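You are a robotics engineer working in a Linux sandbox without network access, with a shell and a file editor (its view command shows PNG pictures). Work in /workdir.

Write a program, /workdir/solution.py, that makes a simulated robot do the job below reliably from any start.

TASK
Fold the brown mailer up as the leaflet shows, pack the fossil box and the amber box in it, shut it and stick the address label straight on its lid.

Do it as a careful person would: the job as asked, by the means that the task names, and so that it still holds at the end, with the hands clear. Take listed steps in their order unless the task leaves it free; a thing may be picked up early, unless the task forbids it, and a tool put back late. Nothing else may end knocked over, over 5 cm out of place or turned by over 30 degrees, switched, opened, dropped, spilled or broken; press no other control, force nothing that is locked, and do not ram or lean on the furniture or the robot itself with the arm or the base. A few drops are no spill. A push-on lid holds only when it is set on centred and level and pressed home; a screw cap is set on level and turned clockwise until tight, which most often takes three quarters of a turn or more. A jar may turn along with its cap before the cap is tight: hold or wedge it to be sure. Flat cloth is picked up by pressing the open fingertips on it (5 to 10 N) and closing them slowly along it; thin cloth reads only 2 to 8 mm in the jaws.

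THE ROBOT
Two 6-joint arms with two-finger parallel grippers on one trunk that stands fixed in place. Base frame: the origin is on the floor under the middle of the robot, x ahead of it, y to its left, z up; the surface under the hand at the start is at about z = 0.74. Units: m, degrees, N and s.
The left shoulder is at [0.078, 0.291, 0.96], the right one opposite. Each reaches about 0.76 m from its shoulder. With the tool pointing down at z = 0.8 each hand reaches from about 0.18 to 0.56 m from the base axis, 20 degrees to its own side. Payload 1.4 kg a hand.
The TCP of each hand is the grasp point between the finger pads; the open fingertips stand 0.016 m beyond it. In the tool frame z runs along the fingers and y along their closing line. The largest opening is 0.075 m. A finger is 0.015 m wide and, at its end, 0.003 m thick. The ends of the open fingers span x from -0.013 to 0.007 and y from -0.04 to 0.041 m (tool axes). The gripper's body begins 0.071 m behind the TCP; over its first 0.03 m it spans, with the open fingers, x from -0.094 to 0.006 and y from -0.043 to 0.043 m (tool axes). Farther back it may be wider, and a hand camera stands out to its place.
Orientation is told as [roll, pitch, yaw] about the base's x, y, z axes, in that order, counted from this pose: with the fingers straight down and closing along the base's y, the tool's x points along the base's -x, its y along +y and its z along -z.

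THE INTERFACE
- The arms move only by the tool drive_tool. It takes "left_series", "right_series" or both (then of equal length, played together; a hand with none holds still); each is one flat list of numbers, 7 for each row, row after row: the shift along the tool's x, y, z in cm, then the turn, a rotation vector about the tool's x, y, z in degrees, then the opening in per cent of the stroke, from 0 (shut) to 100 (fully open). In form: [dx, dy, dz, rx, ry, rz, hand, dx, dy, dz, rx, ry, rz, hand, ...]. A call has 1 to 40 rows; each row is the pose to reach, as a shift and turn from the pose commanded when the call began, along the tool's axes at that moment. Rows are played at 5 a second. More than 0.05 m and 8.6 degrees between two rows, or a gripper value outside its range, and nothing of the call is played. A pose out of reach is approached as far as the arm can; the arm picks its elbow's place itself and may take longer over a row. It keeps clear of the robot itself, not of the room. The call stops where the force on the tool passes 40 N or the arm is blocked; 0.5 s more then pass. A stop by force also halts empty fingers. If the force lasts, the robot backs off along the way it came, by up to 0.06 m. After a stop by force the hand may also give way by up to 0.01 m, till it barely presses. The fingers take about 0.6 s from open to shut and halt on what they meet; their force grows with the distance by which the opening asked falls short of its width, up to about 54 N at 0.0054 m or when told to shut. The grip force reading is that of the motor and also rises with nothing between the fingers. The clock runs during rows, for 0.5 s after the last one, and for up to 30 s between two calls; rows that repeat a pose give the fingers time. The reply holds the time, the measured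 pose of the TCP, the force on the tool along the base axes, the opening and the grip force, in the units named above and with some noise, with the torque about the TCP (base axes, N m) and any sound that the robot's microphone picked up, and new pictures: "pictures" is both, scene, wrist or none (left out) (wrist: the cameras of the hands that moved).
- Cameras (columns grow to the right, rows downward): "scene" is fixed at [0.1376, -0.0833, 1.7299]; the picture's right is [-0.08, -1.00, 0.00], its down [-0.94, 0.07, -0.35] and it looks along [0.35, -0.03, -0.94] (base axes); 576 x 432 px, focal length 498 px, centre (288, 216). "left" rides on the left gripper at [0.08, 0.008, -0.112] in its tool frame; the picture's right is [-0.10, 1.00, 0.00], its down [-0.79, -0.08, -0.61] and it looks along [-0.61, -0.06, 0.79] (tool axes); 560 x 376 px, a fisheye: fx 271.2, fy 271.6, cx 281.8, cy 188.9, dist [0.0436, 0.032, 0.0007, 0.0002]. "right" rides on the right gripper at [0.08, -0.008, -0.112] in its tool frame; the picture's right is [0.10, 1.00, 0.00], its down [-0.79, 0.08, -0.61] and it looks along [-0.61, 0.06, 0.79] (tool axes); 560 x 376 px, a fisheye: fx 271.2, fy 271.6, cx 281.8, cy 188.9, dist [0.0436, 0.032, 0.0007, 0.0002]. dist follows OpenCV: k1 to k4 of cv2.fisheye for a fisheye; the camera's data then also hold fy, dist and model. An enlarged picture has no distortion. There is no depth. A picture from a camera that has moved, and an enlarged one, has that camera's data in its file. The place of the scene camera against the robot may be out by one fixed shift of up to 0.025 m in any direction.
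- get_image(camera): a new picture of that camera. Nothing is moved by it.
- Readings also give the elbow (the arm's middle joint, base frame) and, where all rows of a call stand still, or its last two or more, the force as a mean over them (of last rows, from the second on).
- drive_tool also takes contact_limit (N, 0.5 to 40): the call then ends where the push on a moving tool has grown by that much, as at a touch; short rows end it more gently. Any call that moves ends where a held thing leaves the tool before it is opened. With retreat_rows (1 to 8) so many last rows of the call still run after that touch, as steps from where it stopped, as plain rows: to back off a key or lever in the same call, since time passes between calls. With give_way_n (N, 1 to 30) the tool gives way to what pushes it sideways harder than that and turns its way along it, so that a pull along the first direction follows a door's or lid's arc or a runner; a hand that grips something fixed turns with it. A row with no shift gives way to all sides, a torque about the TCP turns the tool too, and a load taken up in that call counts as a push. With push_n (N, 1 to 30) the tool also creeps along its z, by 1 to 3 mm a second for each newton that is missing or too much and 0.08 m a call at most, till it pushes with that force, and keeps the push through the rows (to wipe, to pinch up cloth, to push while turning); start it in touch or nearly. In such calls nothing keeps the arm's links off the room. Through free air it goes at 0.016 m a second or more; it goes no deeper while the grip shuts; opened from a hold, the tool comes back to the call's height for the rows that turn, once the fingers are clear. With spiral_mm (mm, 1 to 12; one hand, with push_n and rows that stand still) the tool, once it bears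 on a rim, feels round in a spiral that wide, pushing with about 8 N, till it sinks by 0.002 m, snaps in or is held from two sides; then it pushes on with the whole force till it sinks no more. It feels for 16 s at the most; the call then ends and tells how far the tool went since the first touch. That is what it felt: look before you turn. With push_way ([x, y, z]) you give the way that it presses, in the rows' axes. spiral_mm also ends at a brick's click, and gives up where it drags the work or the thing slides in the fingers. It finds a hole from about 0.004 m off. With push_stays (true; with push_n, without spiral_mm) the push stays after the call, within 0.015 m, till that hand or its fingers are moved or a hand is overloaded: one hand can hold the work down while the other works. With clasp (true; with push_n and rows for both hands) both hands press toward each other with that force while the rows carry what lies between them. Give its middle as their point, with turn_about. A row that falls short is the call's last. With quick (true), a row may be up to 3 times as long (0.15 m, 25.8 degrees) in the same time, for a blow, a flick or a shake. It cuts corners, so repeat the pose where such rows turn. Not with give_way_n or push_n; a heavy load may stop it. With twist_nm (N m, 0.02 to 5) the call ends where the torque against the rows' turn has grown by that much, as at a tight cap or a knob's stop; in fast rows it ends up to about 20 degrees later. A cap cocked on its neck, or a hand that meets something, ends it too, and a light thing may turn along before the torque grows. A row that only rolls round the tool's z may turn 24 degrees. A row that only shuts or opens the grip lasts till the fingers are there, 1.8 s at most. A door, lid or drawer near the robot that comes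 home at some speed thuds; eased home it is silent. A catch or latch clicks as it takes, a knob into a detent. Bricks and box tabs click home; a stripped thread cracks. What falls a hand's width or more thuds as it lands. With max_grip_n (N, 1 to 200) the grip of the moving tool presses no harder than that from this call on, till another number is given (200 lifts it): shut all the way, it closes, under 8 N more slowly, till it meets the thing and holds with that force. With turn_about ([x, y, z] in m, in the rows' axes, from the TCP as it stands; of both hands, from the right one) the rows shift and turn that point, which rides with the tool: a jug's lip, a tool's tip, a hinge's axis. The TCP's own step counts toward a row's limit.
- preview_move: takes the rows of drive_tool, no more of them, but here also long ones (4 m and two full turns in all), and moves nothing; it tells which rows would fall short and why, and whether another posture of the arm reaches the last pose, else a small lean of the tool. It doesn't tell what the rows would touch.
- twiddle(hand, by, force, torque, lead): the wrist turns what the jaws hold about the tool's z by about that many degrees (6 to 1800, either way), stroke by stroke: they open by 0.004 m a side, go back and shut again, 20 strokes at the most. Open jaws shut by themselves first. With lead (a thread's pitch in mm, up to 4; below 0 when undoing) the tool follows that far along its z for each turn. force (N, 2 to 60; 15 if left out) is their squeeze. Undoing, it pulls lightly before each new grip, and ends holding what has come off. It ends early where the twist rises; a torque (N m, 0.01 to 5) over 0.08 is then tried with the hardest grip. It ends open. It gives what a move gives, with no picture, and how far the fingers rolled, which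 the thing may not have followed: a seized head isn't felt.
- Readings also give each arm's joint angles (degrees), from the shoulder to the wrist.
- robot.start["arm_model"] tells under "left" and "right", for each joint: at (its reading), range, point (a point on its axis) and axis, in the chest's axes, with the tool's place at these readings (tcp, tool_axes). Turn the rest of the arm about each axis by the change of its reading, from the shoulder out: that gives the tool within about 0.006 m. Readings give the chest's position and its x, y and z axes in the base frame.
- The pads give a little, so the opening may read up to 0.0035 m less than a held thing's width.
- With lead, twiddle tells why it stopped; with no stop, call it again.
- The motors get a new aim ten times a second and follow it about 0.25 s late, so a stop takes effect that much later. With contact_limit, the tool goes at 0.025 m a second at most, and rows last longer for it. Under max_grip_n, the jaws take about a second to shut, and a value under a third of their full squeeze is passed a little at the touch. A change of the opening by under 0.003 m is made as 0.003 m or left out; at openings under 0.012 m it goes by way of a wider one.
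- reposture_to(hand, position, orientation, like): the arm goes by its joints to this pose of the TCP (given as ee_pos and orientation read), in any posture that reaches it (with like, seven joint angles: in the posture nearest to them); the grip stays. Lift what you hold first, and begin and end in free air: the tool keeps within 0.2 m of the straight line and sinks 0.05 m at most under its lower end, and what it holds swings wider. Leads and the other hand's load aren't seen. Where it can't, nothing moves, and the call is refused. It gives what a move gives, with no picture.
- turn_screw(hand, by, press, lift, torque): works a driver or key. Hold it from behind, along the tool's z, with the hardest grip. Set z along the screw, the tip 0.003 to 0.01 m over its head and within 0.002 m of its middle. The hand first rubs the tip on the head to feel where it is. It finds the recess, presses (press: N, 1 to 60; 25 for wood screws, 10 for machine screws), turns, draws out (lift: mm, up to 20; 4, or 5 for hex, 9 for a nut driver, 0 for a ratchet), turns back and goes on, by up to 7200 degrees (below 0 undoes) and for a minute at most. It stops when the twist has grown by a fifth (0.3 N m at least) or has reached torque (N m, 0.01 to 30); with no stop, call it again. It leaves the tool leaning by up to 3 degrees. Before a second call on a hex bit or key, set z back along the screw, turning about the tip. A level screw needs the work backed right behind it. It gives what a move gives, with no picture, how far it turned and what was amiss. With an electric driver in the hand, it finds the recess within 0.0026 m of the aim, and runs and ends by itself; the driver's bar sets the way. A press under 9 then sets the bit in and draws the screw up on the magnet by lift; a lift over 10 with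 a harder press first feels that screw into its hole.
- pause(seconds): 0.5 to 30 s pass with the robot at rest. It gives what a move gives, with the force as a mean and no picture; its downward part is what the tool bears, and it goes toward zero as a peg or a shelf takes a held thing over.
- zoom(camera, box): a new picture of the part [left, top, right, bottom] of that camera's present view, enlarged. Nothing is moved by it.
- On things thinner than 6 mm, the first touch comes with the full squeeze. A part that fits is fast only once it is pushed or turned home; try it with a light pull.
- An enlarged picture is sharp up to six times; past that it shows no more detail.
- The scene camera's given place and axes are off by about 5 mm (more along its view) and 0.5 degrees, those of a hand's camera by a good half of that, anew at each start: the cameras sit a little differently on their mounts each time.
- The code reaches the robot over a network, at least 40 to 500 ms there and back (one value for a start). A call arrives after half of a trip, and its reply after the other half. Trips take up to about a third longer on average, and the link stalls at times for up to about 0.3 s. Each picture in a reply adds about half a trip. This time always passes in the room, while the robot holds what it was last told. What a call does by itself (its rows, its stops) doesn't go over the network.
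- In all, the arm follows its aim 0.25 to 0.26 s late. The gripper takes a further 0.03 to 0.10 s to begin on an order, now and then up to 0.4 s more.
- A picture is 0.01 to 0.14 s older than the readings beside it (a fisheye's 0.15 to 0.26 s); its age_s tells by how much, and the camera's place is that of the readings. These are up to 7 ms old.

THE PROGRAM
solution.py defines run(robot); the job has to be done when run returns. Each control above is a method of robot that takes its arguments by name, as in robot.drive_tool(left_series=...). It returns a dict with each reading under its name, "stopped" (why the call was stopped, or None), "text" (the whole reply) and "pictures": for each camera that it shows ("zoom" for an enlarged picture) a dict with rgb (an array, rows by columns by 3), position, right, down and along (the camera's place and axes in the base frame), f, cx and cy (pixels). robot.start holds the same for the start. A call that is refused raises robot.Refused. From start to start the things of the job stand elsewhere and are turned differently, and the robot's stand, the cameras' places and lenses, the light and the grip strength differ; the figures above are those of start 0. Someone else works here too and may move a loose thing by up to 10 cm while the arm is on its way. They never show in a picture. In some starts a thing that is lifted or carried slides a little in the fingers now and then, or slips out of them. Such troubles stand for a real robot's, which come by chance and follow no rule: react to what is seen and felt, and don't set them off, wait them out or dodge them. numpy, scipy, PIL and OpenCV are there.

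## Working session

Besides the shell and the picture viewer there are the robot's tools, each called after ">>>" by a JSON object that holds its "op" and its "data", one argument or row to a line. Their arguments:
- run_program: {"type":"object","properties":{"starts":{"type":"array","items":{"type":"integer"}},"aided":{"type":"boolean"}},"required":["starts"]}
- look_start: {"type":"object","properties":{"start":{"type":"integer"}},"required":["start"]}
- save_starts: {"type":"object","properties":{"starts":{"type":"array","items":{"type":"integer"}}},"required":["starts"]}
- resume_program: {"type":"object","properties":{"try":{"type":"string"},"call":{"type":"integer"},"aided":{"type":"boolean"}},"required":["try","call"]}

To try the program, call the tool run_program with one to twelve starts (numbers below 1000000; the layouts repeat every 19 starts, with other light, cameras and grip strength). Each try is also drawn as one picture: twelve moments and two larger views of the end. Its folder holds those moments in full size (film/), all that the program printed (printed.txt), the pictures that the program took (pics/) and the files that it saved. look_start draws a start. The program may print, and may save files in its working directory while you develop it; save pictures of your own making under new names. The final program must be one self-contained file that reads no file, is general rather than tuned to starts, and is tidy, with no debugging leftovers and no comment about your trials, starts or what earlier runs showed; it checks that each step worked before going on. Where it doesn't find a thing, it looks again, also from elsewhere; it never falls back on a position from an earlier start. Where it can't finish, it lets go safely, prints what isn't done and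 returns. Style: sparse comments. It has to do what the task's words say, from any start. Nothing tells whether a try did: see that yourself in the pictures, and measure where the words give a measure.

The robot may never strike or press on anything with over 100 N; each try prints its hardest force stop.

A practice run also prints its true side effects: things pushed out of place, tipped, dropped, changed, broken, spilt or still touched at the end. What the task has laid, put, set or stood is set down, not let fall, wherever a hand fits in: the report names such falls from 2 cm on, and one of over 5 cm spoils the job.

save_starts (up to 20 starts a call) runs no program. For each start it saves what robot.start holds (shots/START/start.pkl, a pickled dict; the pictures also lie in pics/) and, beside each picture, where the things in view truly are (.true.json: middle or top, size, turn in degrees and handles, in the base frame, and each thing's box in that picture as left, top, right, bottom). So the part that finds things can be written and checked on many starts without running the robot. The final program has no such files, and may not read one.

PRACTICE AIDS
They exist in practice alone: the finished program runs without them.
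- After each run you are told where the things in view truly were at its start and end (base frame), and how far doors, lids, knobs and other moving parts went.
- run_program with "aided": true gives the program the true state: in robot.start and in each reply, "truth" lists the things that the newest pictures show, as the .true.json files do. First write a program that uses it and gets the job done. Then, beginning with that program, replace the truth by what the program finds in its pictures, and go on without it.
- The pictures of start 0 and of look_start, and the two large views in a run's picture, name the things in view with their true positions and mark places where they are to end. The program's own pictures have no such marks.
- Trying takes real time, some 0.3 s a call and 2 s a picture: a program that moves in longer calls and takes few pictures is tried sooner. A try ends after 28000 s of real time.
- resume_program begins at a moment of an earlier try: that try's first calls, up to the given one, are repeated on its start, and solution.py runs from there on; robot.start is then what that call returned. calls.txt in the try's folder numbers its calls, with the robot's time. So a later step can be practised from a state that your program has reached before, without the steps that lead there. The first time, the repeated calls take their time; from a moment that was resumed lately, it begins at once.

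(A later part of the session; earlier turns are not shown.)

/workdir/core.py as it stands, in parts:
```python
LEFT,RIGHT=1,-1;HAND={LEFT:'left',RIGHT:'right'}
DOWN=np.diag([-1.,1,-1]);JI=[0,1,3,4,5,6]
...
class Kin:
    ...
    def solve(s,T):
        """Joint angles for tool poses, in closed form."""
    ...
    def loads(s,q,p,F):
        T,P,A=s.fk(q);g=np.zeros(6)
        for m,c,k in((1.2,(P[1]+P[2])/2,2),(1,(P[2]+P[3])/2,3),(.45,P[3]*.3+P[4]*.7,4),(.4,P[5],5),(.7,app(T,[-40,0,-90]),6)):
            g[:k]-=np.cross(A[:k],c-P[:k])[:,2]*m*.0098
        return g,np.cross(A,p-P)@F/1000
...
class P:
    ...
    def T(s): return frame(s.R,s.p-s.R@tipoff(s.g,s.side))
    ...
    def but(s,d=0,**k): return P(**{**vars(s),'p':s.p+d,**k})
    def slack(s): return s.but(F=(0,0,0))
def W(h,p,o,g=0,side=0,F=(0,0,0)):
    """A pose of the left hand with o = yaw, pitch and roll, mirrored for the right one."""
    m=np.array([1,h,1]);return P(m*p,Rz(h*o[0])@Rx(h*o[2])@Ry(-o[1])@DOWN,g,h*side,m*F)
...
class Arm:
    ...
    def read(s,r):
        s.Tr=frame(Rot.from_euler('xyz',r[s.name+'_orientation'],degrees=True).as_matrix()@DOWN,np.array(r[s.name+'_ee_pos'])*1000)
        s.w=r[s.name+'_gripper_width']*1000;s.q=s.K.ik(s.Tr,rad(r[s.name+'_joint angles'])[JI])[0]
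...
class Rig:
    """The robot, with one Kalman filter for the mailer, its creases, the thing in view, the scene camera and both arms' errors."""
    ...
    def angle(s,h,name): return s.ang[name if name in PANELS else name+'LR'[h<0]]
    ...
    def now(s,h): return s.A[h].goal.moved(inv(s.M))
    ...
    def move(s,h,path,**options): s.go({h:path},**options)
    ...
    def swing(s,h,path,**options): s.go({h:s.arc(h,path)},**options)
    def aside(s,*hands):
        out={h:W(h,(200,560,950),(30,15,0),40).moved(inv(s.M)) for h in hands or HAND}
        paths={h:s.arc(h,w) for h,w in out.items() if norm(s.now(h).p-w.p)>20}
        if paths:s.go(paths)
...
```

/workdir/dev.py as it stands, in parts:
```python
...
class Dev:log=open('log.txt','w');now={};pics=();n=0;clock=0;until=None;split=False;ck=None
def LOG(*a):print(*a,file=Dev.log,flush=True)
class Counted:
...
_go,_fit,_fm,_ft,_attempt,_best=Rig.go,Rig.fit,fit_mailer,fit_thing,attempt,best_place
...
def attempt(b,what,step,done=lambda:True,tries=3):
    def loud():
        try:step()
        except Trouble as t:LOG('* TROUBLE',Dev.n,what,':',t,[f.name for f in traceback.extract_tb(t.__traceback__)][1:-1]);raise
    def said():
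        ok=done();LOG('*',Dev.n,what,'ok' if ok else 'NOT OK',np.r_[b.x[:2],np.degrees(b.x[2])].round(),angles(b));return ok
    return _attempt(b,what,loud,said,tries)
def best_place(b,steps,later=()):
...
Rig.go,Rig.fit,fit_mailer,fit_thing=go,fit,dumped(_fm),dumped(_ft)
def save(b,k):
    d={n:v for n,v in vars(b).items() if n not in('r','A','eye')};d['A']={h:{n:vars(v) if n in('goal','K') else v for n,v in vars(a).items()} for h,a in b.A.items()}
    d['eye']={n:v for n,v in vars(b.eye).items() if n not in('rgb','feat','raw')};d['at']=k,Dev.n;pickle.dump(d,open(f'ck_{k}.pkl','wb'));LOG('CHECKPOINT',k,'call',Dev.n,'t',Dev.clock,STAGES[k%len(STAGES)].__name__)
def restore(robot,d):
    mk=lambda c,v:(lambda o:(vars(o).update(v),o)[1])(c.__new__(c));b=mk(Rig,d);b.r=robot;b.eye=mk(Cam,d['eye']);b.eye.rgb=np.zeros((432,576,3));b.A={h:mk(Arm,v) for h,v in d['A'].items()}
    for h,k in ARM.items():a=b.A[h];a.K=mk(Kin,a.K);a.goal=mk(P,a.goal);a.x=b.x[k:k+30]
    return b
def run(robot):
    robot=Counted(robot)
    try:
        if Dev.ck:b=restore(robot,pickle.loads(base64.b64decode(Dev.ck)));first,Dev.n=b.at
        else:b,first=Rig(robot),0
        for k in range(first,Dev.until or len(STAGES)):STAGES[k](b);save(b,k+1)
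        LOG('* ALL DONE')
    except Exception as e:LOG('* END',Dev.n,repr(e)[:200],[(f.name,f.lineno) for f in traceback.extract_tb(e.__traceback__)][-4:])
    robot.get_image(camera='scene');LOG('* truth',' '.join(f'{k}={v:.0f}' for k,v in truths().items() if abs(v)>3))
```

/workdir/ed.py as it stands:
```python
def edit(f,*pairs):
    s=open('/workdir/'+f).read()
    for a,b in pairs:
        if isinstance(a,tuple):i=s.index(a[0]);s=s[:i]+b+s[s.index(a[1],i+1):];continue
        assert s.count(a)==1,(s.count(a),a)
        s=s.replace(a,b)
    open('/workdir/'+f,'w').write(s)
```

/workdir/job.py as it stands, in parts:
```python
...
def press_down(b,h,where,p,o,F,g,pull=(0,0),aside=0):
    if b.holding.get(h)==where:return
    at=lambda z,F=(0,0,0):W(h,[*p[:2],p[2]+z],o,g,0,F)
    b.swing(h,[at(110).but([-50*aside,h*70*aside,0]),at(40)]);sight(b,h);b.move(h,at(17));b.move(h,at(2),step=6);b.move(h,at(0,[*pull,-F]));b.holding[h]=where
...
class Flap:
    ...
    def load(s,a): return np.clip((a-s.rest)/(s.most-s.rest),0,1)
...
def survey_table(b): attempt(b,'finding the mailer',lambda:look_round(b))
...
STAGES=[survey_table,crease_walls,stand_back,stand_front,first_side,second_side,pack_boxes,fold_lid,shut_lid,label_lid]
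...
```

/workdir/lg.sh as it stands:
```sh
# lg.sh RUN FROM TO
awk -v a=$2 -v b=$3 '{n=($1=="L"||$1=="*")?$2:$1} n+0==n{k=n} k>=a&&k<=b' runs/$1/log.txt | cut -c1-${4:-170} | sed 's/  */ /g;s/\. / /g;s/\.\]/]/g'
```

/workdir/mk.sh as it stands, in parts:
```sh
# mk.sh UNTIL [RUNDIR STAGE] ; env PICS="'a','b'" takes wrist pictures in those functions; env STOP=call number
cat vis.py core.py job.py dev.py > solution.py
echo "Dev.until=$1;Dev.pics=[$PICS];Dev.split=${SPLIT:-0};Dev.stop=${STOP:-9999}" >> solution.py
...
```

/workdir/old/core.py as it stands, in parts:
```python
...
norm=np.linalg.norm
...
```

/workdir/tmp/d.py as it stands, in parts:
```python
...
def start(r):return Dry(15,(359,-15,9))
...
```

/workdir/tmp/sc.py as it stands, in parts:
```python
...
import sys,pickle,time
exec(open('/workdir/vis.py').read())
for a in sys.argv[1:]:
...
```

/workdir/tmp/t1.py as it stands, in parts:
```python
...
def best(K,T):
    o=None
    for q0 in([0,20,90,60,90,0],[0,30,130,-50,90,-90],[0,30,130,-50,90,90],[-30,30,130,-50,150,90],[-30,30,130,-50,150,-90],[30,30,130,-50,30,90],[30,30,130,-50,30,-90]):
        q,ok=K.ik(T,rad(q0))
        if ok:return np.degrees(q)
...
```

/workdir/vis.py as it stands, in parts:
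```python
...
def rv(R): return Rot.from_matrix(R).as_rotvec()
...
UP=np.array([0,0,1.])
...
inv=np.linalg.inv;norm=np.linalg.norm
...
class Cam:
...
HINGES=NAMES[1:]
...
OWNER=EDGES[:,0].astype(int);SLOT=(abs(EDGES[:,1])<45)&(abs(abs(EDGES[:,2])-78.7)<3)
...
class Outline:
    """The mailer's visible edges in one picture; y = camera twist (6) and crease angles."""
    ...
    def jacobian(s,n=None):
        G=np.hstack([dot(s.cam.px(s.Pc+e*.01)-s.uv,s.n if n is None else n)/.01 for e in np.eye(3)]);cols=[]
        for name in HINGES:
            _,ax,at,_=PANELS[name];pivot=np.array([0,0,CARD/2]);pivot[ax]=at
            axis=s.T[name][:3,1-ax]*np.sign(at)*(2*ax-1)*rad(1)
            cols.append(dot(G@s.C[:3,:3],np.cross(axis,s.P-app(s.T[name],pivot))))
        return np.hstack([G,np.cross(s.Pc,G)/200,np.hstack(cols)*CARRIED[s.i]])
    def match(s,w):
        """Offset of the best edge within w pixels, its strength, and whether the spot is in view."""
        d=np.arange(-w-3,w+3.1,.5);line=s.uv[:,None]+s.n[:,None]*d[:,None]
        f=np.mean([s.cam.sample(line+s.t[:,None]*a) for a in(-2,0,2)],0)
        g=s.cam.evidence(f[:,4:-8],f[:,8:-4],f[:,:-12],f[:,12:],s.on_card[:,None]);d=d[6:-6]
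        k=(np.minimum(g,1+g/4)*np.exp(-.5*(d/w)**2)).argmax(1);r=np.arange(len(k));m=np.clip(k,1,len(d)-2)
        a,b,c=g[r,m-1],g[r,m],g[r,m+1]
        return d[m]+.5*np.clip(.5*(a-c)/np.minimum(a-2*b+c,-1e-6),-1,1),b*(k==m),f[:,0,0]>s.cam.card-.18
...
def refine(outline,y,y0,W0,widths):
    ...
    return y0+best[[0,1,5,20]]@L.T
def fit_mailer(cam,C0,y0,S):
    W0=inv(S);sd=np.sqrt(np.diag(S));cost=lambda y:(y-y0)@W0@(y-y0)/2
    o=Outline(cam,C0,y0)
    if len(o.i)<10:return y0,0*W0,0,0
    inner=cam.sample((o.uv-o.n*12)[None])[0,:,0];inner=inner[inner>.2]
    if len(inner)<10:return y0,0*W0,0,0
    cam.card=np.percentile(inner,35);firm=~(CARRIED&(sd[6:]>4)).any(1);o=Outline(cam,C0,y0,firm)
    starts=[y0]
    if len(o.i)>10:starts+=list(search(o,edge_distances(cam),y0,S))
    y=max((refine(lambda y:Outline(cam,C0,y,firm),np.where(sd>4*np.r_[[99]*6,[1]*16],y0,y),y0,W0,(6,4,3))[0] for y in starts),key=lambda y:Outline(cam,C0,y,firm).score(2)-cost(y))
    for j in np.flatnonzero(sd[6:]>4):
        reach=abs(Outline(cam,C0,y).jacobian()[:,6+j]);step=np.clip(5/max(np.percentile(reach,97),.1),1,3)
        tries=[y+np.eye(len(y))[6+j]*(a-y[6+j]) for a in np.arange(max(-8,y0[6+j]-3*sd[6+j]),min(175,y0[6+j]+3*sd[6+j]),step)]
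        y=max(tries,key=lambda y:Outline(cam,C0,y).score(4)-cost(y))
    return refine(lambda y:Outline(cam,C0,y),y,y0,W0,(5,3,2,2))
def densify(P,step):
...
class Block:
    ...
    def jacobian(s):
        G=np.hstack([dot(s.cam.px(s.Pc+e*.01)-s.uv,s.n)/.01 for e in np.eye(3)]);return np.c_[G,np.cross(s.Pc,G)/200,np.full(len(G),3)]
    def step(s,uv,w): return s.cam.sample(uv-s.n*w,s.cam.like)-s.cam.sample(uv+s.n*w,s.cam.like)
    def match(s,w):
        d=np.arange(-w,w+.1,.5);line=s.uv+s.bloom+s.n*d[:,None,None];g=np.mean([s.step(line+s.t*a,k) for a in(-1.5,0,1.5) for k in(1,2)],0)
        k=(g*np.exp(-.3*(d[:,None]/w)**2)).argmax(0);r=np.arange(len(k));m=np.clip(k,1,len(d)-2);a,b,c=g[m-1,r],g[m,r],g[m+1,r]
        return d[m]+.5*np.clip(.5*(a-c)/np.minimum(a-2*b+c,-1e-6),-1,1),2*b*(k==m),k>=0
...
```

```bash
cd /workdir && cat tmp/off.py | head -30; cat dry.py | head -70; bash lg.sh 080_start16 118 133; bash lg.sh 080_start4 127 131;  bash lg.sh 080_start12 163 167
```

```text
import sys,pickle,json,glob,os
os.chdir('/workdir/tmp')
exec(''.join(open('/workdir/'+f).read() for f in('vis.py','core.py','job.py','dev.py')));Dev.log=sys.stdout
def fake(k):
    st=pickle.load(open(f'/workdir/shots/{k}/start.pkl','rb'));T={}
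    for f in glob.glob(f'/workdir/shots/{k}/pics/*.true.json'):
        for x in json.load(open(f))['things']:T[x['name']]=x
    b=Rig(type('R',(),dict(start=st,Refused=KeyError)));c=lambda n:np.array(T[n]['centre'][:2])*1000;b.x[:3]=*c('brown mailer'),rad(T['brown mailer']['yaw']+90)
    spot=lambda found:frame(Rz(found[3]),[*found[1:3],TABLE]);one,two=c(FOSSIL),c(AMBER);f=spot_board(b.eye,b.eye.T);b.board=f
    tray=spot([0,*(one+two)/2,np.degrees(np.arctan2(*(one-two)[::-1]))]);feeder=spot([0,*c(LABEL),T[LABEL]['yaw']+90]);board=spot(f)@frame(Ry(15))
    b.obstacles=[block(tray,(-105,105),(-55,55),(-50,22)),block(feeder,(-14,105),(-60,60),(-50,75)),block(feeder,(-38,0),(-50,50),(70,78)),block(board,(0,200),(-210,210),(-50,330))];b.edge=b.x[0]-190;b.T=T
    return b
def load(run,k):return restore(None,pickle.load(open(glob.glob(f'/workdir/runs/{run}_*/ck_{k}.pkl')[0],'rb')))
# offline run of the steps with ideal arms: arm-arm gap on commanded poses, card clearance
from scipy.spatial import cKDTree
OUT=np.array([(4,16),(-6,16),(-9,14.4),(-17,5.6),(-28,-10),(-60,-28),(-95,-40),(-95,-55),(4,-55),(4,16)],float)
_f=np.vstack([densify(OUT,6),[(x,z) for x in range(-92,4,10) for z in range(-52,16,10) if cv2.pointPolygonTest(OUT.astype('f4'),(x,z),False)>0]])
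def boxpts(x,y,z,st=12):
    G=np.stack(np.meshgrid(*[np.linspace(a,b,int(abs(b-a)/st)+2) for a,b in(x,y,z)]),-1).reshape(-1,3)
    return G[np.any([(G[:,i]==v) for i,r in enumerate((x,y,z)) for v in r],0)]
BODY=np.vstack([boxpts((-94,6),(-43,43),(-101,-55))]);MOTOR=boxpts((-76,-12),(-32,32),(-131,-101))
CAMERA=np.vstack([boxpts((0,75),(-6,6),(-122,-108)),boxpts((72,98),(-22,22),(-128,-100))])
def hand_cloud(g):
    F=np.vstack([np.c_[_f[:,0],s*(g/2+t*(3+(16-_f[:,1])*.3)),_f[:,1]] for s in(1,-1) for t in(0,1)])
    return {'tip':F[F[:,2]>4],'fing':F[F[:,2]<=4],'body':BODY,'motor':MOTOR,'cam':CAMERA}
def arm_cloud(K,T,g):
    q=K.solve(T);_,Pt,A=K.fk(q);o={k:(app(T,v),0) for k,v in hand_cloud(g).items()}
    c=app(T,[-44,0,-166]);o['w5']=(densify([c+A[4]*45,c-A[4]*20],8),32);o['w6']=(densify([app(T,[-44,0,-131]),c],8),32);o['w4']=(densify([Pt[3]+A[3]*20,Pt[3]-A[3]*20],8),35);o['l4']=(densify([Pt[3],Pt[4]],8),30)
    o['fore']=(densify([Pt[2],Pt[3]],12),40);return o
def arm_gap(a,b):
    best=(999,)
    for k,(p,r) in a.items():
        t=cKDTree(p)
        for j,(q,u) in b.items():
            d,i=t.query(q,distance_upper_bound=best[0]+r+u+1);m=d.argmin()
            if d[m]-r-u<best[0]:best=(d[m]-r-u,k,j,unit(p[i[m]]-q[m]))
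    return best
class Dry(Rig):
    def __init__(s,b):
        vars(s).update(vars(b));s.rec=[];s.r=type('R',(),dict(Refused=KeyError,pause=lambda **k:0))
    def play(s,rows,**k):
        f=sys._getframe(1)
        while f.f_code.co_name in('move','swing','go','<lambda>','play'):f=f.f_back
        for i in range(len(next(iter(rows.values())))):
            for h,R in rows.items():s.A[h].cmd,s.A[h].goal=R[i]
            s.rec.append((f.f_code.co_name+'<'+f.f_back.f_code.co_name,list(rows),[(s.A[h].cmd,s.A[h].goal.g) for h in HAND],s.now(next(iter(rows))).p,[s.A[h].goal for h in HAND]))
        for h in rows:a=s.A[h];a.q=a.qd;a.Tr=a.K.fk(a.q)[0];a.w=a.goal.g or 3
    def look(s,*a):return 1
    survey=check_pinch=look
    def report(s,limit=75):
        worst={}
        for tag,hands,cmd,p,goals in s.rec:
            if norm(cmd[0][0][:3,3]-cmd[1][0][:3,3])>400:continue
            g=arm_gap(*(arm_cloud(s.A[h].K,*c) for h,c in zip(HAND,cmd)))
            if g[0]<worst.get(tag,[[limit]])[0][0]:worst[tag]=g,hands,cmd,p
        for tag,(g,hands,cmd,p) in worst.items():print('  ',tag,hands,round(g[0]),*g[1:3],g[3]@s.M[:3,:3],p.round())
        s.rec=[];return list(worst.items())
from scipy.ndimage import distance_transform_edt as edt
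DIST=[edt(MAP[::4,::4]!=i) for i in range(len(NAMES))]
def card_gaps(Pm,T):
    o={}
    for i,n in enumerate(NAMES):
        q=app(inv(T[n]),Pm);c=np.round(q[:,:2]+[130,225]).astype(int);cc=np.clip(c,0,[424,449])
        o[n]=np.hypot(DIST[i][cc[:,0],cc[:,1]]+norm(c-cc,axis=1),np.maximum(abs(q[:,2]-1.4)-1.4,0))
    return o
class Swept(Dry):
    """Clearance during swings only."""
    def arc(s,h,path):s.swinging=True;return Rig.arc(s,h,path)
    swinging=False;worst={}
    def play(s,rows,**k):
        Dry.play(s,rows);tag=s.rec[-1][0];s.rec=[];T=fold(s.ang)
        for h,R in rows.items():
            for _,w in(R[3:] if s.swinging else R[::2]):
                for part,(pts,r) in arm_cloud(s.A[h].K,w.T(),w.g).items():
                    if part!='tip':s.note((tag,part,'room'),gap(pts,s.obstacles+TRUNK[:1])-r,s,h,w)
                    if not s.swinging and part in('tip','fing','body'):continue
                    for n,d in card_gaps(app(inv(s.M),pts),T).items():s.note((tag,part,n),d.min()-r,s,h,w)
        s.swinging=False
    def note(s,key,d,b,h,w):
        if d<s.limit and d<s.worst.get(key,[99])[0]:s.worst[key]=(round(float(d)),h,app(inv(s.M),w.p).round().tolist(),s.k)
    limit=14
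 118 press_down<raise_front l [-3 50 43] err [ 0.5 -0.6 0.9] F [ 0 -0.1 -0.2] w 42.8
 L 119 left 131/0.53 [423 -59 14] err [10.6 -1 -0.3] tip [-0.9 0.2 -0.1] front=12(11) back=103(82) earBL=-4(-10) wingL=-1(16) earBR=-6(-10)
 120 press_down<raise_front l [-3 50 20] err [-0.1 -0.9 0.7] F [ 0.1 0.1 -0.1] w 42.8
 121 press_down<raise_front l [-3 50 5] err [ 0.2 -1.5 3.7] F [ 0.4 -0.8 -1.8] w 42.8
 TEXT ['stopped in row 11 (left hand): the arm was blocked (hand on something outside); the commanded pose is now the measured one']
* TROUBLE 122 raising the front wall : stopped in row 11 (left hand): the arm was blocked (hand on something outside); the commanded pose is now the measured one ['<lambd
 123 recover<work l [-1 47 9] err [-1.1 -0.2 -1 ] F [0 0.4 0.5] w 42.8
 125 recover<work r [-335 -434 210] err [-0.1 -0.3 -1.6] F [-0 0.2 1 ] w 40.3
 L 127 scene 262/0.81 [422 -58 13] err [ 8 -1.1 -0.4] front=11 back=104 earBL=-4 earBR=-6
 128 press_down<raise_front l [-3 50 43] err [ -5.2 9.3 -10.4] F [-0.1 0 2.5] w 42.8
 L 129 left 133/0.60 [424 -59 13] err [ 9.7 -1.6 -0.4] tip [-0.4 1.5 0.7] front=11(11) back=104(77) earBL=-4(-10) wingL=-1(14) earBR=-6
 130 press_down<raise_front l [-3 50 20] err [ -6.1 11.8 -10.3] F [ 0.1 -0.8 1.8] w 42.8
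 131 press_down<raise_front l [-3 50 5] err [-3 6.8 3.4] F [ 1.3 -3.8 -5 ] w 42.8
 132 press_down<raise_front l [-3 50 3] err [-2.6 10.2 2.1] F [ -1.7 -4.4 -25.3] w 42.8
 133 under<raise_front r [-123 -56 83] err [-2 5 1] F [ 0.9 -0.8 -1.1] w 30.2
 127 press_down<raise_front r [ -3 -50 43] err [-1.5 1.2 1.9] F [ 0.4 0.2 -0.8] w 42.7
 L 128 right 149/0.62 [439 57 -9] err [-8.9 -7.1 -1.3] tip [ 1.8 -1.1 0.3] front=13(12) back=87(74) earBL=-7(-8) wingL=4 earBR=-8(-8)
 129 press_down<raise_front r [ -3 -50 20] err [-3 1.1 1.8] F [ 0.7 0.3 -1 ] w 42.7
 130 press_down<raise_front r [ -3 -50 5] err [-2.1 0.8 4.4] F [ 0.9 1.2 -2.5] w 42.7
 TEXT ['stopped in row 11 (right hand): the arm was blocked (hand on something outside); the commanded pose is now the measured one']
* TROUBLE 131 raising the front wall : stopped in row 11 (right hand): the arm was blocked (hand on something outside); the commanded pose is now the measured one ['<lamb
 163 press_down<raise_front r [ -3 -50 43] err [3.4 4.4 4.3] F [-0.2 -0.4 -0.6] w 43.1
 L 164 right 149/0.62 [426 20 -11] err [ 9 -0.2 0.7] tip [ 1.7 -2 -0.4] front=13(12) back=97(78) earFL=4 earBL=-7 wingL=-4(16) earBR=-5(-10)
 165 press_down<raise_front r [ -3 -50 20] err [1.3 1.1 0.8] F [-0.2 -0.2 0.1] w 43.1
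 166 press_down<raise_front r [ -3 -50 5] err [1.8 2.1 4.2] F [ 0.3 0.6 -1.7] w 43.1
 167 press_down<raise_front r [ -3 -50 3] err [ 0.4 -3.4 0.7] F [ -2.8 1.5 -21.6] w 42.9
```

```bash
cd /workdir && python3 - <<'E'
from ed import edit
edit('dev.py',("    return _attempt(b,what,loud,said,tries)","    return _attempt(b,what,loud,said,tries)"),
("    def loud():\n        try:step()","    def loud():\n        save(b)\n        try:step()"),
(("def save(b,k):","def restore"),'''def save(b):
    d={n:v for n,v in vars(b).items() if n not in('r','A','eye')};d['A']={h:{n:vars(v) if n in('goal','K') else v for n,v in vars(a).items()} for h,a in b.A.items()}
    d['eye']={n:v for n,v in vars(b.eye).items() if n not in('rgb','feat','raw')};d['at']=Dev.clock,Dev.n;pickle.dump(d,open(f'at_{Dev.n}.pkl','wb'))
def rest(b,first=0,until=None):
    for k in range(first,until or len(STAGES)):save(b);LOG('* STAGE',k,'call',Dev.n,'t',Dev.clock,STAGES[k].__name__);STAGES[k](b)
    save(b)
'''),
("""        if Dev.ck:b=restore(robot,pickle.loads(base64.b64decode(Dev.ck)));first,Dev.n=b.at
        else:b,first=Rig(robot),0
        for k in range(first,Dev.until or len(STAGES)):STAGES[k](b);save(b,k+1)
        LOG('* ALL DONE')""","""        clock,ck,code=min(Dev.jobs,key=lambda j:abs(j[0]-robot.start['clock']))
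        if ck:b=restore(robot,pickle.loads(base64.b64decode(ck)));Dev.clock,Dev.n=b.at
        else:b=Rig(robot)
        exec(code,{**globals(),'b':b});save(b);LOG('* ALL DONE',Dev.n,Dev.clock)"""))
E
sed -n '/^def rest(/,/^def run/p' dev.py | cut -c1-80
cat > mk.py <<'E'
# mk.py [-p regex] [-s] [-x extra.py] [-n stopcall] 'code' | 'RUN:call:code' ...
import sys,base64,pickle,re
a=sys.argv[1:];pics=[];split=0;extra='';stop=9999;jobs=[]
while a:
    x=a.pop(0)
    if x=='-p':pics.append(a.pop(0))
    elif x=='-s':split=1
    elif x=='-n':stop=int(a.pop(0))
    elif x=='-x':extra=open(a.pop(0)).read()
    elif re.match(r'\d+_\w+:\d+:',x):
        d,n,code=x.split(':',2);d=d.replace('_','_start') if re.fullmatch(r'\d+_\d+',d) else d;raw=open(f'runs/{d}/at_{n}.pkl','rb').read()
        jobs.append((pickle.loads(raw)['at'][0],base64.b64encode(raw).decode(),code));print(d,n)
    else:jobs.append((0,None,x))
open('solution.py','w').write(''.join(open(f).read() for f in('vis.py','core.py','job.py','dev.py'))+extra+f'\nDev.pics={pics};Dev.split={split};Dev.stop={stop};Dev.jobs={jobs}\n')
compile(open('solution.py').read(),'s','exec')
E
cat > tmp/x1.py <<'E'
def resync(b,h):
    a=b.A[h];T=a.Tr;t0=Dev.clock
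    r=b.r.reposture_to(hand=a.name,position=(T[:3,3]/1000).tolist(),orientation=Rot.from_matrix(T[:3,:3]@DOWN).as_euler('xyz',degrees=True).tolist(),like=np.degrees(np.insert(a.q,2,0)).tolist())
    a.read(r);a.cmd=T;LOG('* resync',h,Dev.clock-t0,'moved',a.Tr[:3,3]-T[:3,3],r['text'][:150].replace('\n',' | '))
def errs(b,h):
    for p in((0,140,110),(40,100,60),(0,140,110)):b.swing(h,W(h,p,(-40,5,0),30))
def exp(b):
    survey_table(b)
    for h in HAND:errs(b,h)
    try:LOG(b.r.preview_move(left_series=[0,0,1,0,0,0,50])['text'][:500])
    except Exception as e:LOG(e)
    for h in HAND:resync(b,h);errs(b,h)
    for pitch in(38,25):
        b.aside();press_down(b,RIGHT,'side',(-15,150,3),(0,0,-30),15,30)
        at=lambda z,F=0:W(LEFT,(-3,50,3+z),(-90,pitch,0),42,0,(0,0,-F));b.swing(LEFT,at(30));b.move(LEFT,at(0),step=6)
        try:
            for F in range(14,50,2):
                b.move(LEFT,at(0,F));a=b.A[LEFT];D=inv(a.Tr)@a.cmd;LOG('* F',F,D[:3,3],norm(D[:3,3]).round(),np.degrees(norm(rv(D[:3,:3]))).round(1),np.degrees(a.K.solve(a.cmd)-a.q))
        except Trouble as t:LOG('* T',t)
        for h in HAND:
            w=b.now(h).slack();b.move(h,w.but(UP*70));errs(b,h);resync(b,h);errs(b,h)
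E
python3 mk.py -x tmp/x1.py 'exp(b)'
```

```text
def rest(b,first=0,until=None):
    for k in range(first,until or len(STAGES)):save(b);LOG('* STAGE',k,'call',De
    save(b)
def restore(robot,d):
    mk=lambda c,v:(lambda o:(vars(o).update(v),o)[1])(c.__new__(c));b=mk(Rig,d);
    for h,k in ARM.items():a=b.A[h];a.K=mk(Kin,a.K);a.goal=mk(P,a.goal);a.x=b.x[
    return b
def run(robot):
```

>>> {"op": "run_program", "data": {
  "starts": [15],
  "aided": true
}}

```text
start 15: the program ran to its end; ended at 235 s after 98 calls; force stops 2, the hardest at 41 N; side effects: none; picture: runs/081_start15/film.png
truly, at the start (base frame, m): brown mailer middle [0.359, -0.015, 0.741], turned -81.0 degrees; fossil box middle [0.484, 0.263, 0.753], turned -87.0 degrees; brown mailer inside top [0.363, -0.015, 0.743], turned -81.0 degrees; amber box middle [0.388, 0.258, 0.753], turned -87.0 degrees; address label middle [0.444, -0.408, 0.815], turned -64.0 degrees; brown mailer right front ear middle [0.295, -0.133, 0.741], turned to -0.0 degrees (shut 90.0, open 0.0); brown mailer left inner wall middle [0.33, 0.163, 0.741], turned to 0.0 degrees (shut 90.0, open 0.0); brown mailer right outer wall middle [0.378, -0.129, 0.741], turned to -0.0 degrees (shut 90.0, open 0.0); brown mailer left wall top middle [0.335, 0.131, 0.741], turned to 0.0 degrees (shut 90.0, open 0.0); brown mailer right wall top middle [0.383, -0.162, 0.741], turned to 0.0 degrees (shut 90.0, open 0.0); brown mailer left outer wall middle [0.341, 0.099, 0.741], turned to -0.0 degrees (shut 90.0, open 0.0); brown mailer front wall middle [0.277, -0.028, 0.741], turned to 0.0 degrees (shut 90.0, open 0.0); brown mailer right inner wall middle [0.388, -0.194, 0.741], turned to 0.0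 degrees (shut 90.0, open 0.0); swap tray middle [0.436, 0.26, 0.746], turned -87.0 degrees; brown mailer left back ear middle [0.423, 0.103, 0.741], turned to 0.0 degrees (shut 90.0, open 0.0); brown mailer right back ear middle [0.457, -0.107, 0.741], turned to 0.0 degrees (shut 90.0, open 0.0)
truly, at the end (base frame, m): brown mailer middle [0.359, -0.016, 0.742], turned -81.0 degrees; fossil box middle [0.484, 0.263, 0.753], turned -87.0 degrees; brown mailer inside top [0.363, -0.015, 0.743], turned -81.0 degrees; amber box middle [0.388, 0.258, 0.753], turned -87.0 degrees; address label middle [0.444, -0.408, 0.815], turned -64.0 degrees; brown mailer left wall top middle [0.335, 0.13, 0.742], turned to -0.0 degrees (shut 90.0, open 0.0); brown mailer right wall top middle [0.383, -0.163, 0.742], turned to -0.2 degrees (shut 90.0, open 0.0); brown mailer left outer wall middle [0.34, 0.098, 0.742], turned to 0.0 degrees (shut 90.0, open 0.0); brown mailer right outer wall middle [0.378, -0.13, 0.742], turned to 0.0 degrees (shut 90.0, open 0.0); brown mailer left inner wall middle [0.33, 0.162, 0.742], turned to -0.0 degrees (shut 90.0, open 0.0); brown mailer right inner wall middle [0.388, -0.194, 0.742], turned to 0.2 degrees (shut 90.0, open 0.0); brown mailer right front ear middle [0.295, -0.134, 0.742], turned to -0.0 degrees (shut 90.0, open 0.0); brown mailer left front ear middle [0.261, 0.075, 0.742], turned to 0.0 degrees (shut 90.0, open 0.0); brown mailer left back ear middle [0.423, 0.102, 0.742], turned to 0.0 degrees (shut 90.0, open 0.0); brown mailer right back ear middle [0.457, -0.108, 0.742], turned to 0.0 degrees (shut 90.0, open 0.0); brown mailer front wall middle [0.277, -0.029, 0.742], turned to 0.0 degrees (shut 90.0, open 0.0)
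truly, parts that move: brown mailer right front ear turns from 90 (shut) to 0 (open) degrees: -0 at the start, -0 to -0 on the way, -0 at the end; brown mailer left inner wall turns from 90 (shut) to 0 (open) degrees: 0 at the start, 0 to 0 on the way, -0 at the end; brown mailer right outer wall turns from 90 (shut) to 0 (open) degrees: -0 at the start, -0 to -0 on the way, 0 at the end; brown mailer left wall top turns from 90 (shut) to 0 (open) degrees: 0 at the start, 0 to 0 on the way, -0 at the end; brown mailer right wall top turns from 90 (shut) to 0 (open) degrees: 0 at the start, -0.3 to 0 on the way, -0.2 at the end; brown mailer left outer wall turns from 90 (shut) to 0 (open) degrees: -0 at the start, -0 to -0 on the way, 0 at the end; brown mailer front wall turns from 90 (shut) to 0 (open) degrees: 0 at the start, 0 to 0 on the way, 0 at the end; brown mailer right inner wall turns from 90 (shut) to 0 (open) degrees: 0 at the start, 0 to 0.3 on the way, 0.2 at the end
```

```bash
cd /workdir && bash lg.sh 081_start15 11 999 260 | sed 's/ F \[.*\] w.*//'
```

```text
 L 11 right 131/0.82 [357 -17 9] err [-2.1 -1.7 -0.5] tip [1.7 2.5 2.5] 
* 11 finding the mailer ok [357 -17 9] 
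 12 errs<exp l [ -0 140 110] err [ 0.1 0.4 -1.4]
 13 errs<exp l [ 40 100 60] err [-1.1 -0.1 1.2]
 14 errs<exp l [ -0 140 110] err [1.6 0 0.2]
 15 errs<exp r [ 0 -140 110] err [-2 -0.6 -1.9]
 16 errs<exp r [ 40 -100 60] err [-1.1 0.5 -0.9]
 17 errs<exp r [ 0 -140 110] err [-1.4 -0.2 -2 ]
every row is in reach
* resync 1 0.8999999999999986 moved [-0.2 -0.5 0.2] clock: 42.5 | left_ee_pos: [0.3401, 0.1262, 0.8654] | left_orientation: [2.6, -4.2, -34.1] | left_force: [-0.2, -0.2, -0.2] | left_moment: [-0.02, 0.01, 0.01]
 20 errs<exp l [ -0 140 110] err [1.9 0.5 1 ]
 21 errs<exp l [ 40 100 60] err [0.8 0.9 0.2]
 22 errs<exp l [ -0 140 110] err [ 1.6 2.4 -0.8]
* resync -1 0.8000000000000043 moved [-0.1 0.4 0.4] clock: 52.7 | left_ee_pos: [0.3401, 0.1284, 0.8648] | left_orientation: [2.6, -4.3, -34.2] | left_force: [-0.2, -1.0, 0.6] | left_moment: [0.03, 0.01, 0.01] | l
 24 errs<exp r [ 0 -140 110] err [-2 -1.8 -1.3]
 25 errs<exp r [ 40 -100 60] err [-1.2 0.3 -1.3]
 26 errs<exp r [ 0 -140 110] err [-1.4 -1 0.6]
 28 press_down<exp r [ -15 -150 43] err [-0.1 0.8 0.6]
 L 29 right 132/0.71 [357 -16 9] err [-2.1 -0.9 -0.4] tip [ 0.9 0.4 -0.6] 
 30 press_down<exp r [ -15 -150 20] err [-1.2 1.2 0.9]
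 31 press_down<exp r [ -15 -150 5] err [-2.4 1.8 3.6]
 32 press_down<exp r [ -15 -150 3] err [-2.8 1.8 4.6]
 33 exp<<module> l [-3 50 33] err [-2.8 -0.1 -1.8]
 34 exp<<module> l [-3 50 3] err [-2.6 -0.4 5.9]
 35 exp<<module> l [-3 50 3] err [-2.5 -2.4 6.8]
* F 14 [ 73.7 -43.9 5.4] 86.0 15.4 [-0.1 5.7 2.7 6.4 4.4 -0.1]
 36 exp<<module> l [-3 50 3] err [-3.6 -0.9 5.6]
* F 16 [ 79.9 -48.4 4.5] 93.0 17.1 [ 0 6.1 2.8 7.4 5.1 -0.1]
 37 exp<<module> l [-3 50 3] err [-4.9 -0.6 4.3]
* F 18 [ 86.8 -52.9 2.8] 102.0 18.7 [-0.1 6.5 3.1 8.2 5.7 0 ]
 38 exp<<module> l [-3 50 3] err [-5 0.5 3.1]
* F 20 [ 93.1 -58.3 1 ] 110.0 20.5 [0 6.8 3.4 9.3 6.2 0.1]
 39 exp<<module> l [-3 50 3] err [-5.1 -0.3 3 ]
* F 22 [101.3 -64.3 -1.7] 120.0 22.5 [-0 7.3 3.7 10.4 6.8 0.1]
 40 exp<<module> l [-3 50 3] err [-5.4 -0.7 3.2]
* F 24 [109.3 -70.1 -3.6] 130.0 24.3 [-0.1 7.8 4.2 11.1 7.4 0.2]
 41 exp<<module> l [-3 50 3] err [-4.8 -0.8 3.6]
* F 26 [116.8 -76.6 -6.1] 140.0 26.4 [-0 8.4 4.5 12.3 7.9 0.2]
 42 exp<<module> l [-3 50 3] err [-4.9 -1.4 3.9]
* F 28 [124.5 -82.6 -9.1] 150.0 28.5 [-0.1 8.9 4.8 13.4 8.5 0.2]
 43 exp<<module> l [-3 50 3] err [-5.2 -2 4 ]
* F 30 [131.9 -88.4 -12.5] 159.0 30.5 [-0.2 9.5 5.1 14.5 9 0.2]
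 44 exp<<module> l [-3 50 3] err [-4.5 -1.9 4.2]
* F 32 [138.7 -94.9 -15.8] 169.0 32.5 [-0.1 10 5.4 15.6 9.6 0.3]
 TEXT ['stopped in row 3 (left hand): the force on the tool passed its limit at 41 N (the readings are from after the stop); the commanded pose is now the measured one']
* T stopped in row 3 (left hand): the force on the tool passed its limit at 41 N (the readings are from after the stop); the commanded pose is now the measured one
 46 exp<<module> l [-8 46 80] err [-8.8 4.3 -9.5]
 47 errs<exp l [ 0 140 110] err [-5.4 6.6 -5.8]
 48 errs<exp l [ 40 100 60] err [-6.6 7.8 -9.7]
 49 errs<exp l [ 0 140 110] err [-5.7 5.2 -6.1]
* resync 1 0.7999999999999972 moved [-0.3 -0.7 0.2] clock: 115.5 | left_ee_pos: [0.3324, 0.1287, 0.8599] | left_orientation: [3.8, -1.2, -33.7] | left_force: [-0.3, 0.4, 0.1] | left_moment: [-0.01, 0.0, 0.03] | l
 51 errs<exp l [ 0 140 110] err [2.6 2.3 0.1]
 52 errs<exp l [ 40 100 60] err [2 0.3 0.1]
 53 errs<exp l [ 0 140 110] err [ 2.1 0.8 -1.4]
 54 exp<<module> r [ -15 -150 73] err [15.2 10.6 44.2]
 55 errs<exp r [ 0 -140 110] err [11.3 1 44.6]
 56 errs<exp r [ 40 -100 60] err [14.5 5.3 51.6]
 57 errs<exp r [ 0 -140 110] err [10.7 1 43.6]
* resync -1 0.799999999999983 moved [-0.1 0.9 0.5] clock: 138.7 | left_ee_pos: [0.3403, 0.1273, 0.8635] | left_orientation: [2.8, -4.2, -34.2] | left_force: [-0.9, 0.4, 0.8] | left_moment: [0.01, 0.06, 0.03] | l
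 59 errs<exp r [ 0 -140 110] err [-0.2 -1.2 0.3]
 60 errs<exp r [ 40 -100 60] err [-0.7 -0.8 -1.2]
 61 errs<exp r [ 0 -140 110] err [-2.2 -1.8 -1.8]
 63 press_down<exp r [ -15 -150 43] err [-3.2 0.9 -2.8]
 L 64 right 130/0.71 [357 -16 9] err [-2 -0.2 -0.4] tip [0.6 1 0.1] 
 65 press_down<exp r [ -15 -150 20] err [-2.2 1.8 -0.4]
 66 press_down<exp r [ -15 -150 5] err [-2 1.5 3.8]
 67 press_down<exp r [ -15 -150 3] err [-2.4 1.4 4.7]
 68 exp<<module> l [-3 50 33] err [-1.6 0.1 0.2]
 69 exp<<module> l [-3 50 3] err [-1.1 0.3 4.7]
 70 exp<<module> l [-3 50 3] err [-0.6 -1.5 5.9]
* F 14 [ 58 -37.2 19.8] 72.0 12.0 [ 0.2 5.3 2.8 3.7 2.3 -0.1]
 71 exp<<module> l [-3 50 3] err [-0.8 -1.6 6 ]
* F 16 [ 64.6 -41.6 21.2] 80.0 13.2 [ 0.1 5.8 3.4 3.8 2.4 -0.1]
 72 exp<<module> l [-3 50 3] err [-1.3 0.9 4.8]
* F 18 [ 68.3 -45.2 22 ] 85.0 14.5 [ 0.3 6.4 3.2 4.7 2.6 -0.1]
 73 exp<<module> l [-3 50 3] err [-3 0.4 4.1]
* F 20 [ 74.8 -48.4 22.3] 92.0 15.7 [ 0 6.8 3.6 5.1 2.8 -0 ]
 74 exp<<module> l [-3 50 3] err [-3.6 1 2.3]
* F 22 [ 80 -52.2 21.6] 98.0 16.9 [ 0.1 7.1 3.9 5.7 3 -0.1]
 75 exp<<module> l [-3 50 3] err [-4.1 1.2 1.5]
* F 24 [ 85.7 -56.2 21.6] 105.0 18.2 [ 0 7.5 4.2 6.2 3.3 -0 ]
 76 exp<<module> l [-3 50 3] err [-3.9 1 1.8]
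* F 26 [ 92.2 -61.2 22 ] 113.0 19.6 [0 8 4.7 6.7 3.5 0.1]
 77 exp<<module> l [-3 50 3] err [-3.8 0.6 2 ]
* F 28 [ 98.8 -66.1 21.7] 121.0 21.2 [-0 8.6 4.9 7.5 3.6 0 ]
 78 exp<<module> l [-3 50 3] err [-3.1 0.8 2 ]
* F 30 [104.8 -71.3 21.6] 129.0 22.7 [0.1 9.1 5.3 8 3.9 0.1]
 79 exp<<module> l [-3 50 3] err [-3.7 -0 2.4]
* F 32 [111.6 -75.7 21.2] 137.0 24.2 [-0 9.6 5.6 8.5 4.2 0.1]
 80 exp<<module> l [-3 50 3] err [-2.4 0.7 2.7]
* F 34 [117.1 -81.3 20.9] 144.0 25.7 [ 0.2 10.2 5.9 9.2 4.4 0.2]
 TEXT ['stopped in row 2 (left hand): the force on the tool passed its limit at 40 N (the readings are from after the stop); the commanded pose is now the measured one']
* T stopped in row 2 (left hand): the force on the tool passed its limit at 40 N (the readings are from after the stop); the commanded pose is now the measured one
 82 exp<<module> l [-6 50 78] err [-6.7 5.4 -9.3]
 83 errs<exp l [ 0 140 110] err [-5.1 6.3 -6.9]
 84 errs<exp l [ 40 100 60] err [-6.1 4.8 -7.2]
 85 errs<exp l [ 0 140 110] err [-3.9 2.9 -5.9]
* resync 1 0.8000000000000114 moved [-0.1 -0.5 0.1] clock: 202.3 | left_ee_pos: [0.3346, 0.1271, 0.8599] | left_orientation: [3.3, -2.3, -34.2] | left_force: [0.1, -0.5, 0.9] | left_moment: [0.02, 0.0, 0.01] | le
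 87 errs<exp l [ 0 140 110] err [ 2.4 2.7 -0.1]
 88 errs<exp l [ 40 100 60] err [-0.9 1.5 -0.2]
 89 errs<exp l [ 0 140 110] err [0.3 0.7 0.1]
 90 exp<<module> r [ -15 -150 73] err [13.3 8.2 44.9]
 91 errs<exp r [ 0 -140 110] err [12.2 2.2 45 ]
 92 errs<exp r [ 40 -100 60] err [13.8 5.8 52.3]
 93 errs<exp r [ 0 -140 110] err [12.5 1.3 45.7]
* resync -1 0.8000000000000114 moved [ 0.1 -0.1 0.5] clock: 225.5 | left_ee_pos: [0.3384, 0.1272, 0.8648] | left_orientation: [2.8, -4.2, -34.2] | left_force: [0.8, -0.6, 0.4] | left_moment: [0.01, -0.02, 0.02] | 
 95 errs<exp r [ 0 -140 110] err [-0.5 -1.5 -1 ]
 96 errs<exp r [ 40 -100 60] err [-2.4 -0.1 -1.5]
 97 errs<exp r [ 0 -140 110] err [-1 0.1 -0.7]
* ALL DONE 97 234.8
* truth 
```

```bash
cd /workdir && python3 - <<'E'
from ed import edit
edit('vis.py',(("    for j in np.flatnonzero(sd[6:]>4):","    return refine(lambda y:Outline(cam,C0,y),y,y0,W0,(5,3,2,2))"),'''    for j in np.flatnonzero(sd[6:]>4):y=best_angle(cam,C0,y,j,y0[6+j],4*sd[6+j],lambda a:min(((a-y0[6+j])/sd[6+j])**2/2,3))[1]
'''),
("def fit_mailer(cam,C0,y0,S):",'''def best_angle(cam,C0,y,j,middle,reach,cost=lambda a:0):
    """The score and the state with crease j at the angle that fits best."""
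    pixels=abs(Outline(cam,C0,y).jacobian()[:,6+j]);step=np.clip(5/max(np.percentile(pixels,97),.1),1,3) if len(pixels) else 3
    tries=[np.r_[y[:6+j],a,y[7+j:]] for a in np.arange(max(-36,middle-reach),min(175,middle+reach),step)]
    return max(((Outline(cam,C0,y).score(4)-cost(y[6+j]),y) for y in tries),key=lambda found:found[0])
def strays(cam,C0,y,free):
    """The creases whose panels are not seen where they should be, but clearly at another angle."""
    found={}
    for j in np.flatnonzero(free):
        if j==np.argmax(free) or HINGES[j-1] in found:o=Outline(cam,C0,y);off,g,_=o.match(2);hit=(g>.5)&(abs(off)<1.5)
        own=OWNER[o.i]==j+1
        if own.sum()>3 and hit[own].mean()<.4:
            score,better=best_angle(cam,C0,y,j,y[6+j],45)
            if score>o.score(4)+8 and abs(better-y).max()>4:y=better;found[HINGES[j]]=y[6+j]
    return found
def fit_mailer(cam,C0,y0,S):'''))
E
grep -n "return refine(lambda y:Outline(cam,C0,y),y" vis.py | cut -c1-60
cat > tmp/ev.py <<'E'
# ev.py RUNGLOB [every] : refits and reports strays against the truth
import sys,pickle,glob,time
exec(open('/workdir/vis.py').read())
good=bad=0;T=0;N=0
for f in sorted(glob.glob(f'/workdir/runs/{sys.argv[1]}/fit_*.pkl'))[::int(sys.argv[2])]:
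    raw,C0,y0,S,y,t=pickle.load(open(f,'rb'))
    if isinstance(t,str):continue
    c=Cam(raw);y,H,hits,share=fit_mailer(c,C0,y0,S)
    if hits<15 or share<.27:continue
    t0=time.time();st=strays(c,C0,y,np.diag(S)[6:]>1);T+=time.time()-t0;N+=1
    for k,a in st.items():
        ok=k in t and abs(a-t[k])<7;good+=ok
        if not ok:print(f[14:],'W' if c.k else 'S',k,round(y[6+HINGES.index(k)]),'->',round(a),t.get(k))
print(N,good,T/N)
E
(time python3 tmp/ev.py '080_start[0349]' 2) > tmp/e1.txt 2>&1 & (python3 tmp/ev.py '080_start1[26]' 2) > tmp/e2.txt 2>&1; wait; cat tmp/e1.txt tmp/e2.txt
```

```text
211:    return refine(lambda y:Outline(cam,C0,y),y,y0,W0,(5,
Traceback (most recent call last):
  File "/workdir/tmp/ev.py", line 13, in <module>
    if not ok:print(f[14:],'W' if c.k else 'S',k,round(y[6+HINGES.index(k)]),'->',round(a),t.get(k))
                                  ^^^
ValueError: The truth value of an array with more than one element is ambiguous. Use a.any() or a.all()

real	0m21.581s
user	0m21.011s
sys	0m0.347s
Traceback (most recent call last):
  File "/workdir/tmp/ev.py", line 13, in <module>
    if not ok:print(f[14:],'W' if c.k else 'S',k,round(y[6+HINGES.index(k)]),'->',round(a),t.get(k))
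                                  ^^^
ValueError: The truth value of an array with more than one element is ambiguous. Use a.any() or a.all()
```

```bash
cd /workdir && sed -i "s/'W' if c.k else 'S'/'S' if c.k is None else 'W'/" tmp/ev.py; export OMP_NUM_THREADS=1; (time python3 tmp/ev.py '080_start[0349]' 2) > tmp/e1.txt 2>&1 & (python3 tmp/ev.py '080_start1[26]' 2) > tmp/e2.txt 2>&1; wait; cat tmp/e1.txt tmp/e2.txt
```

```text
080_start0/fit_097.pkl W front 8 -> -6 4.7
080_start0/fit_111.pkl W wingL 0 -> 27 None
080_start0/fit_143.pkl W earBR -4 -> -33 None
080_start0/fit_148.pkl W wingL -2 -> 42 19.7
080_start0/fit_179.pkl W lid 1 -> -15 None
080_start0/fit_179.pkl W wingL -2 -> 12 19.6
080_start0/fit_187.pkl S wingL -2 -> 18 None
080_start0/fit_195.pkl W earBL 76 -> 31 None
080_start0/fit_203.pkl S wingL -2 -> 21 None
080_start0/fit_211.pkl W earBL 76 -> 31 -31.8
080_start0/fit_211.pkl W wingL -2 -> 15 None
080_start0/fit_214.pkl W wingL -2 -> 18 None
080_start0/fit_221.pkl S wingL -2 -> 21 None
080_start0/fit_242.pkl S tuck -2 -> 24 None
080_start3/fit_069.pkl W earBL 1 -> 18 -0.0
080_start4/fit_071.pkl W wingL 0 -> 12 None
080_start4/fit_107.pkl S wingL 1 -> 9 None
080_start4/fit_114.pkl S wingL 1 -> 12 None
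080_start4/fit_128.pkl W earBR -8 -> -24 -8.5
080_start4/fit_138.pkl W earBR -8 -> -18 -8.5
080_start4/fit_148.pkl W earBR -9 -> -27 -8.5
080_start9/fit_088.pkl W tuck 0 -> -15 -0.2
080_start9/fit_107.pkl S lid -1 -> -9 -1.9
080_start9/fit_114.pkl W front 10 -> -8 3.9
080_start9/fit_195.pkl S earFR 0 -> -27 None
118 13 0.5295166161100743

real	2m11.770s
user	2m9.647s
sys	0m1.950s
080_start12/fit_092.pkl W wingL -1 -> 15 None
080_start12/fit_097.pkl W outerL 1 -> -31 -0.0
080_start12/fit_097.pkl W wingR 1 -> -12 None
080_start12/fit_105.pkl W wingL -1 -> 12 None
080_start12/fit_110.pkl W wingL -1 -> 15 None
080_start12/fit_116.pkl W earBL 0 -> 24 -0.1
080_start12/fit_123.pkl W wingL 0 -> 27 None
080_start12/fit_142.pkl S wingL 0 -> 18 None
080_start12/fit_149.pkl W wingL -1 -> -20 15.6
080_start12/fit_157.pkl W earBL -6 -> -18 -10.1
080_start12/fit_169.pkl W lid -2 -> -21 0.6
080_start12/fit_181.pkl S tuck 0 -> 24 None
080_start12/fit_189.pkl W wingL -4 -> 30 None
080_start12/fit_194.pkl W wingL -4 -> 15 None
080_start12/fit_202.pkl S wingL -4 -> 27 15.5
080_start12/fit_273.pkl S wingL -5 -> 12 None
080_start12/fit_286.pkl W wingL -4 -> 9 None
080_start12/fit_294.pkl S wingL -5 -> 12 None
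080_start12/fit_334.pkl S wingL -4 -> 15 None
080_start12/fit_346.pkl W tuck 0 -> 18 -0.1
080_start12/fit_346.pkl W wingL -4 -> 27 None
080_start12/fit_346.pkl W wingR 1 -> 39 1.3
080_start12/fit_376.pkl W wingR 1 -> -18 None
080_start16/fit_066.pkl W wingL 0 -> 27 16.5
080_start16/fit_090.pkl S wingL 0 -> 18 None
080_start16/fit_095.pkl S wingL 0 -> 27 16.6
080_start16/fit_102.pkl S wingL 0 -> 18 None
080_start16/fit_105.pkl W back 101 -> 86 None
080_start16/fit_105.pkl W wingL 0 -> 30 16.6
080_start16/fit_110.pkl W earBR -6 -> -36 -9.8
080_start16/fit_157.pkl S wingL -1 -> 18 None
080_start16/fit_166.pkl W wingL -1 -> 21 None
080_start16/fit_174.pkl S wingL -1 -> 21 None
080_start16/fit_192.pkl S wingL 1 -> 21 None
080_start16/fit_205.pkl W wingL 1 -> -36 None
080_start16/fit_272.pkl S tuck -1 -> 18 None
080_start16/fit_272.pkl S wingL 2 -> -9 16.3
080_start16/fit_272.pkl S earFR 62 -> 17 0.2
94 7 0.5506972505691203
```

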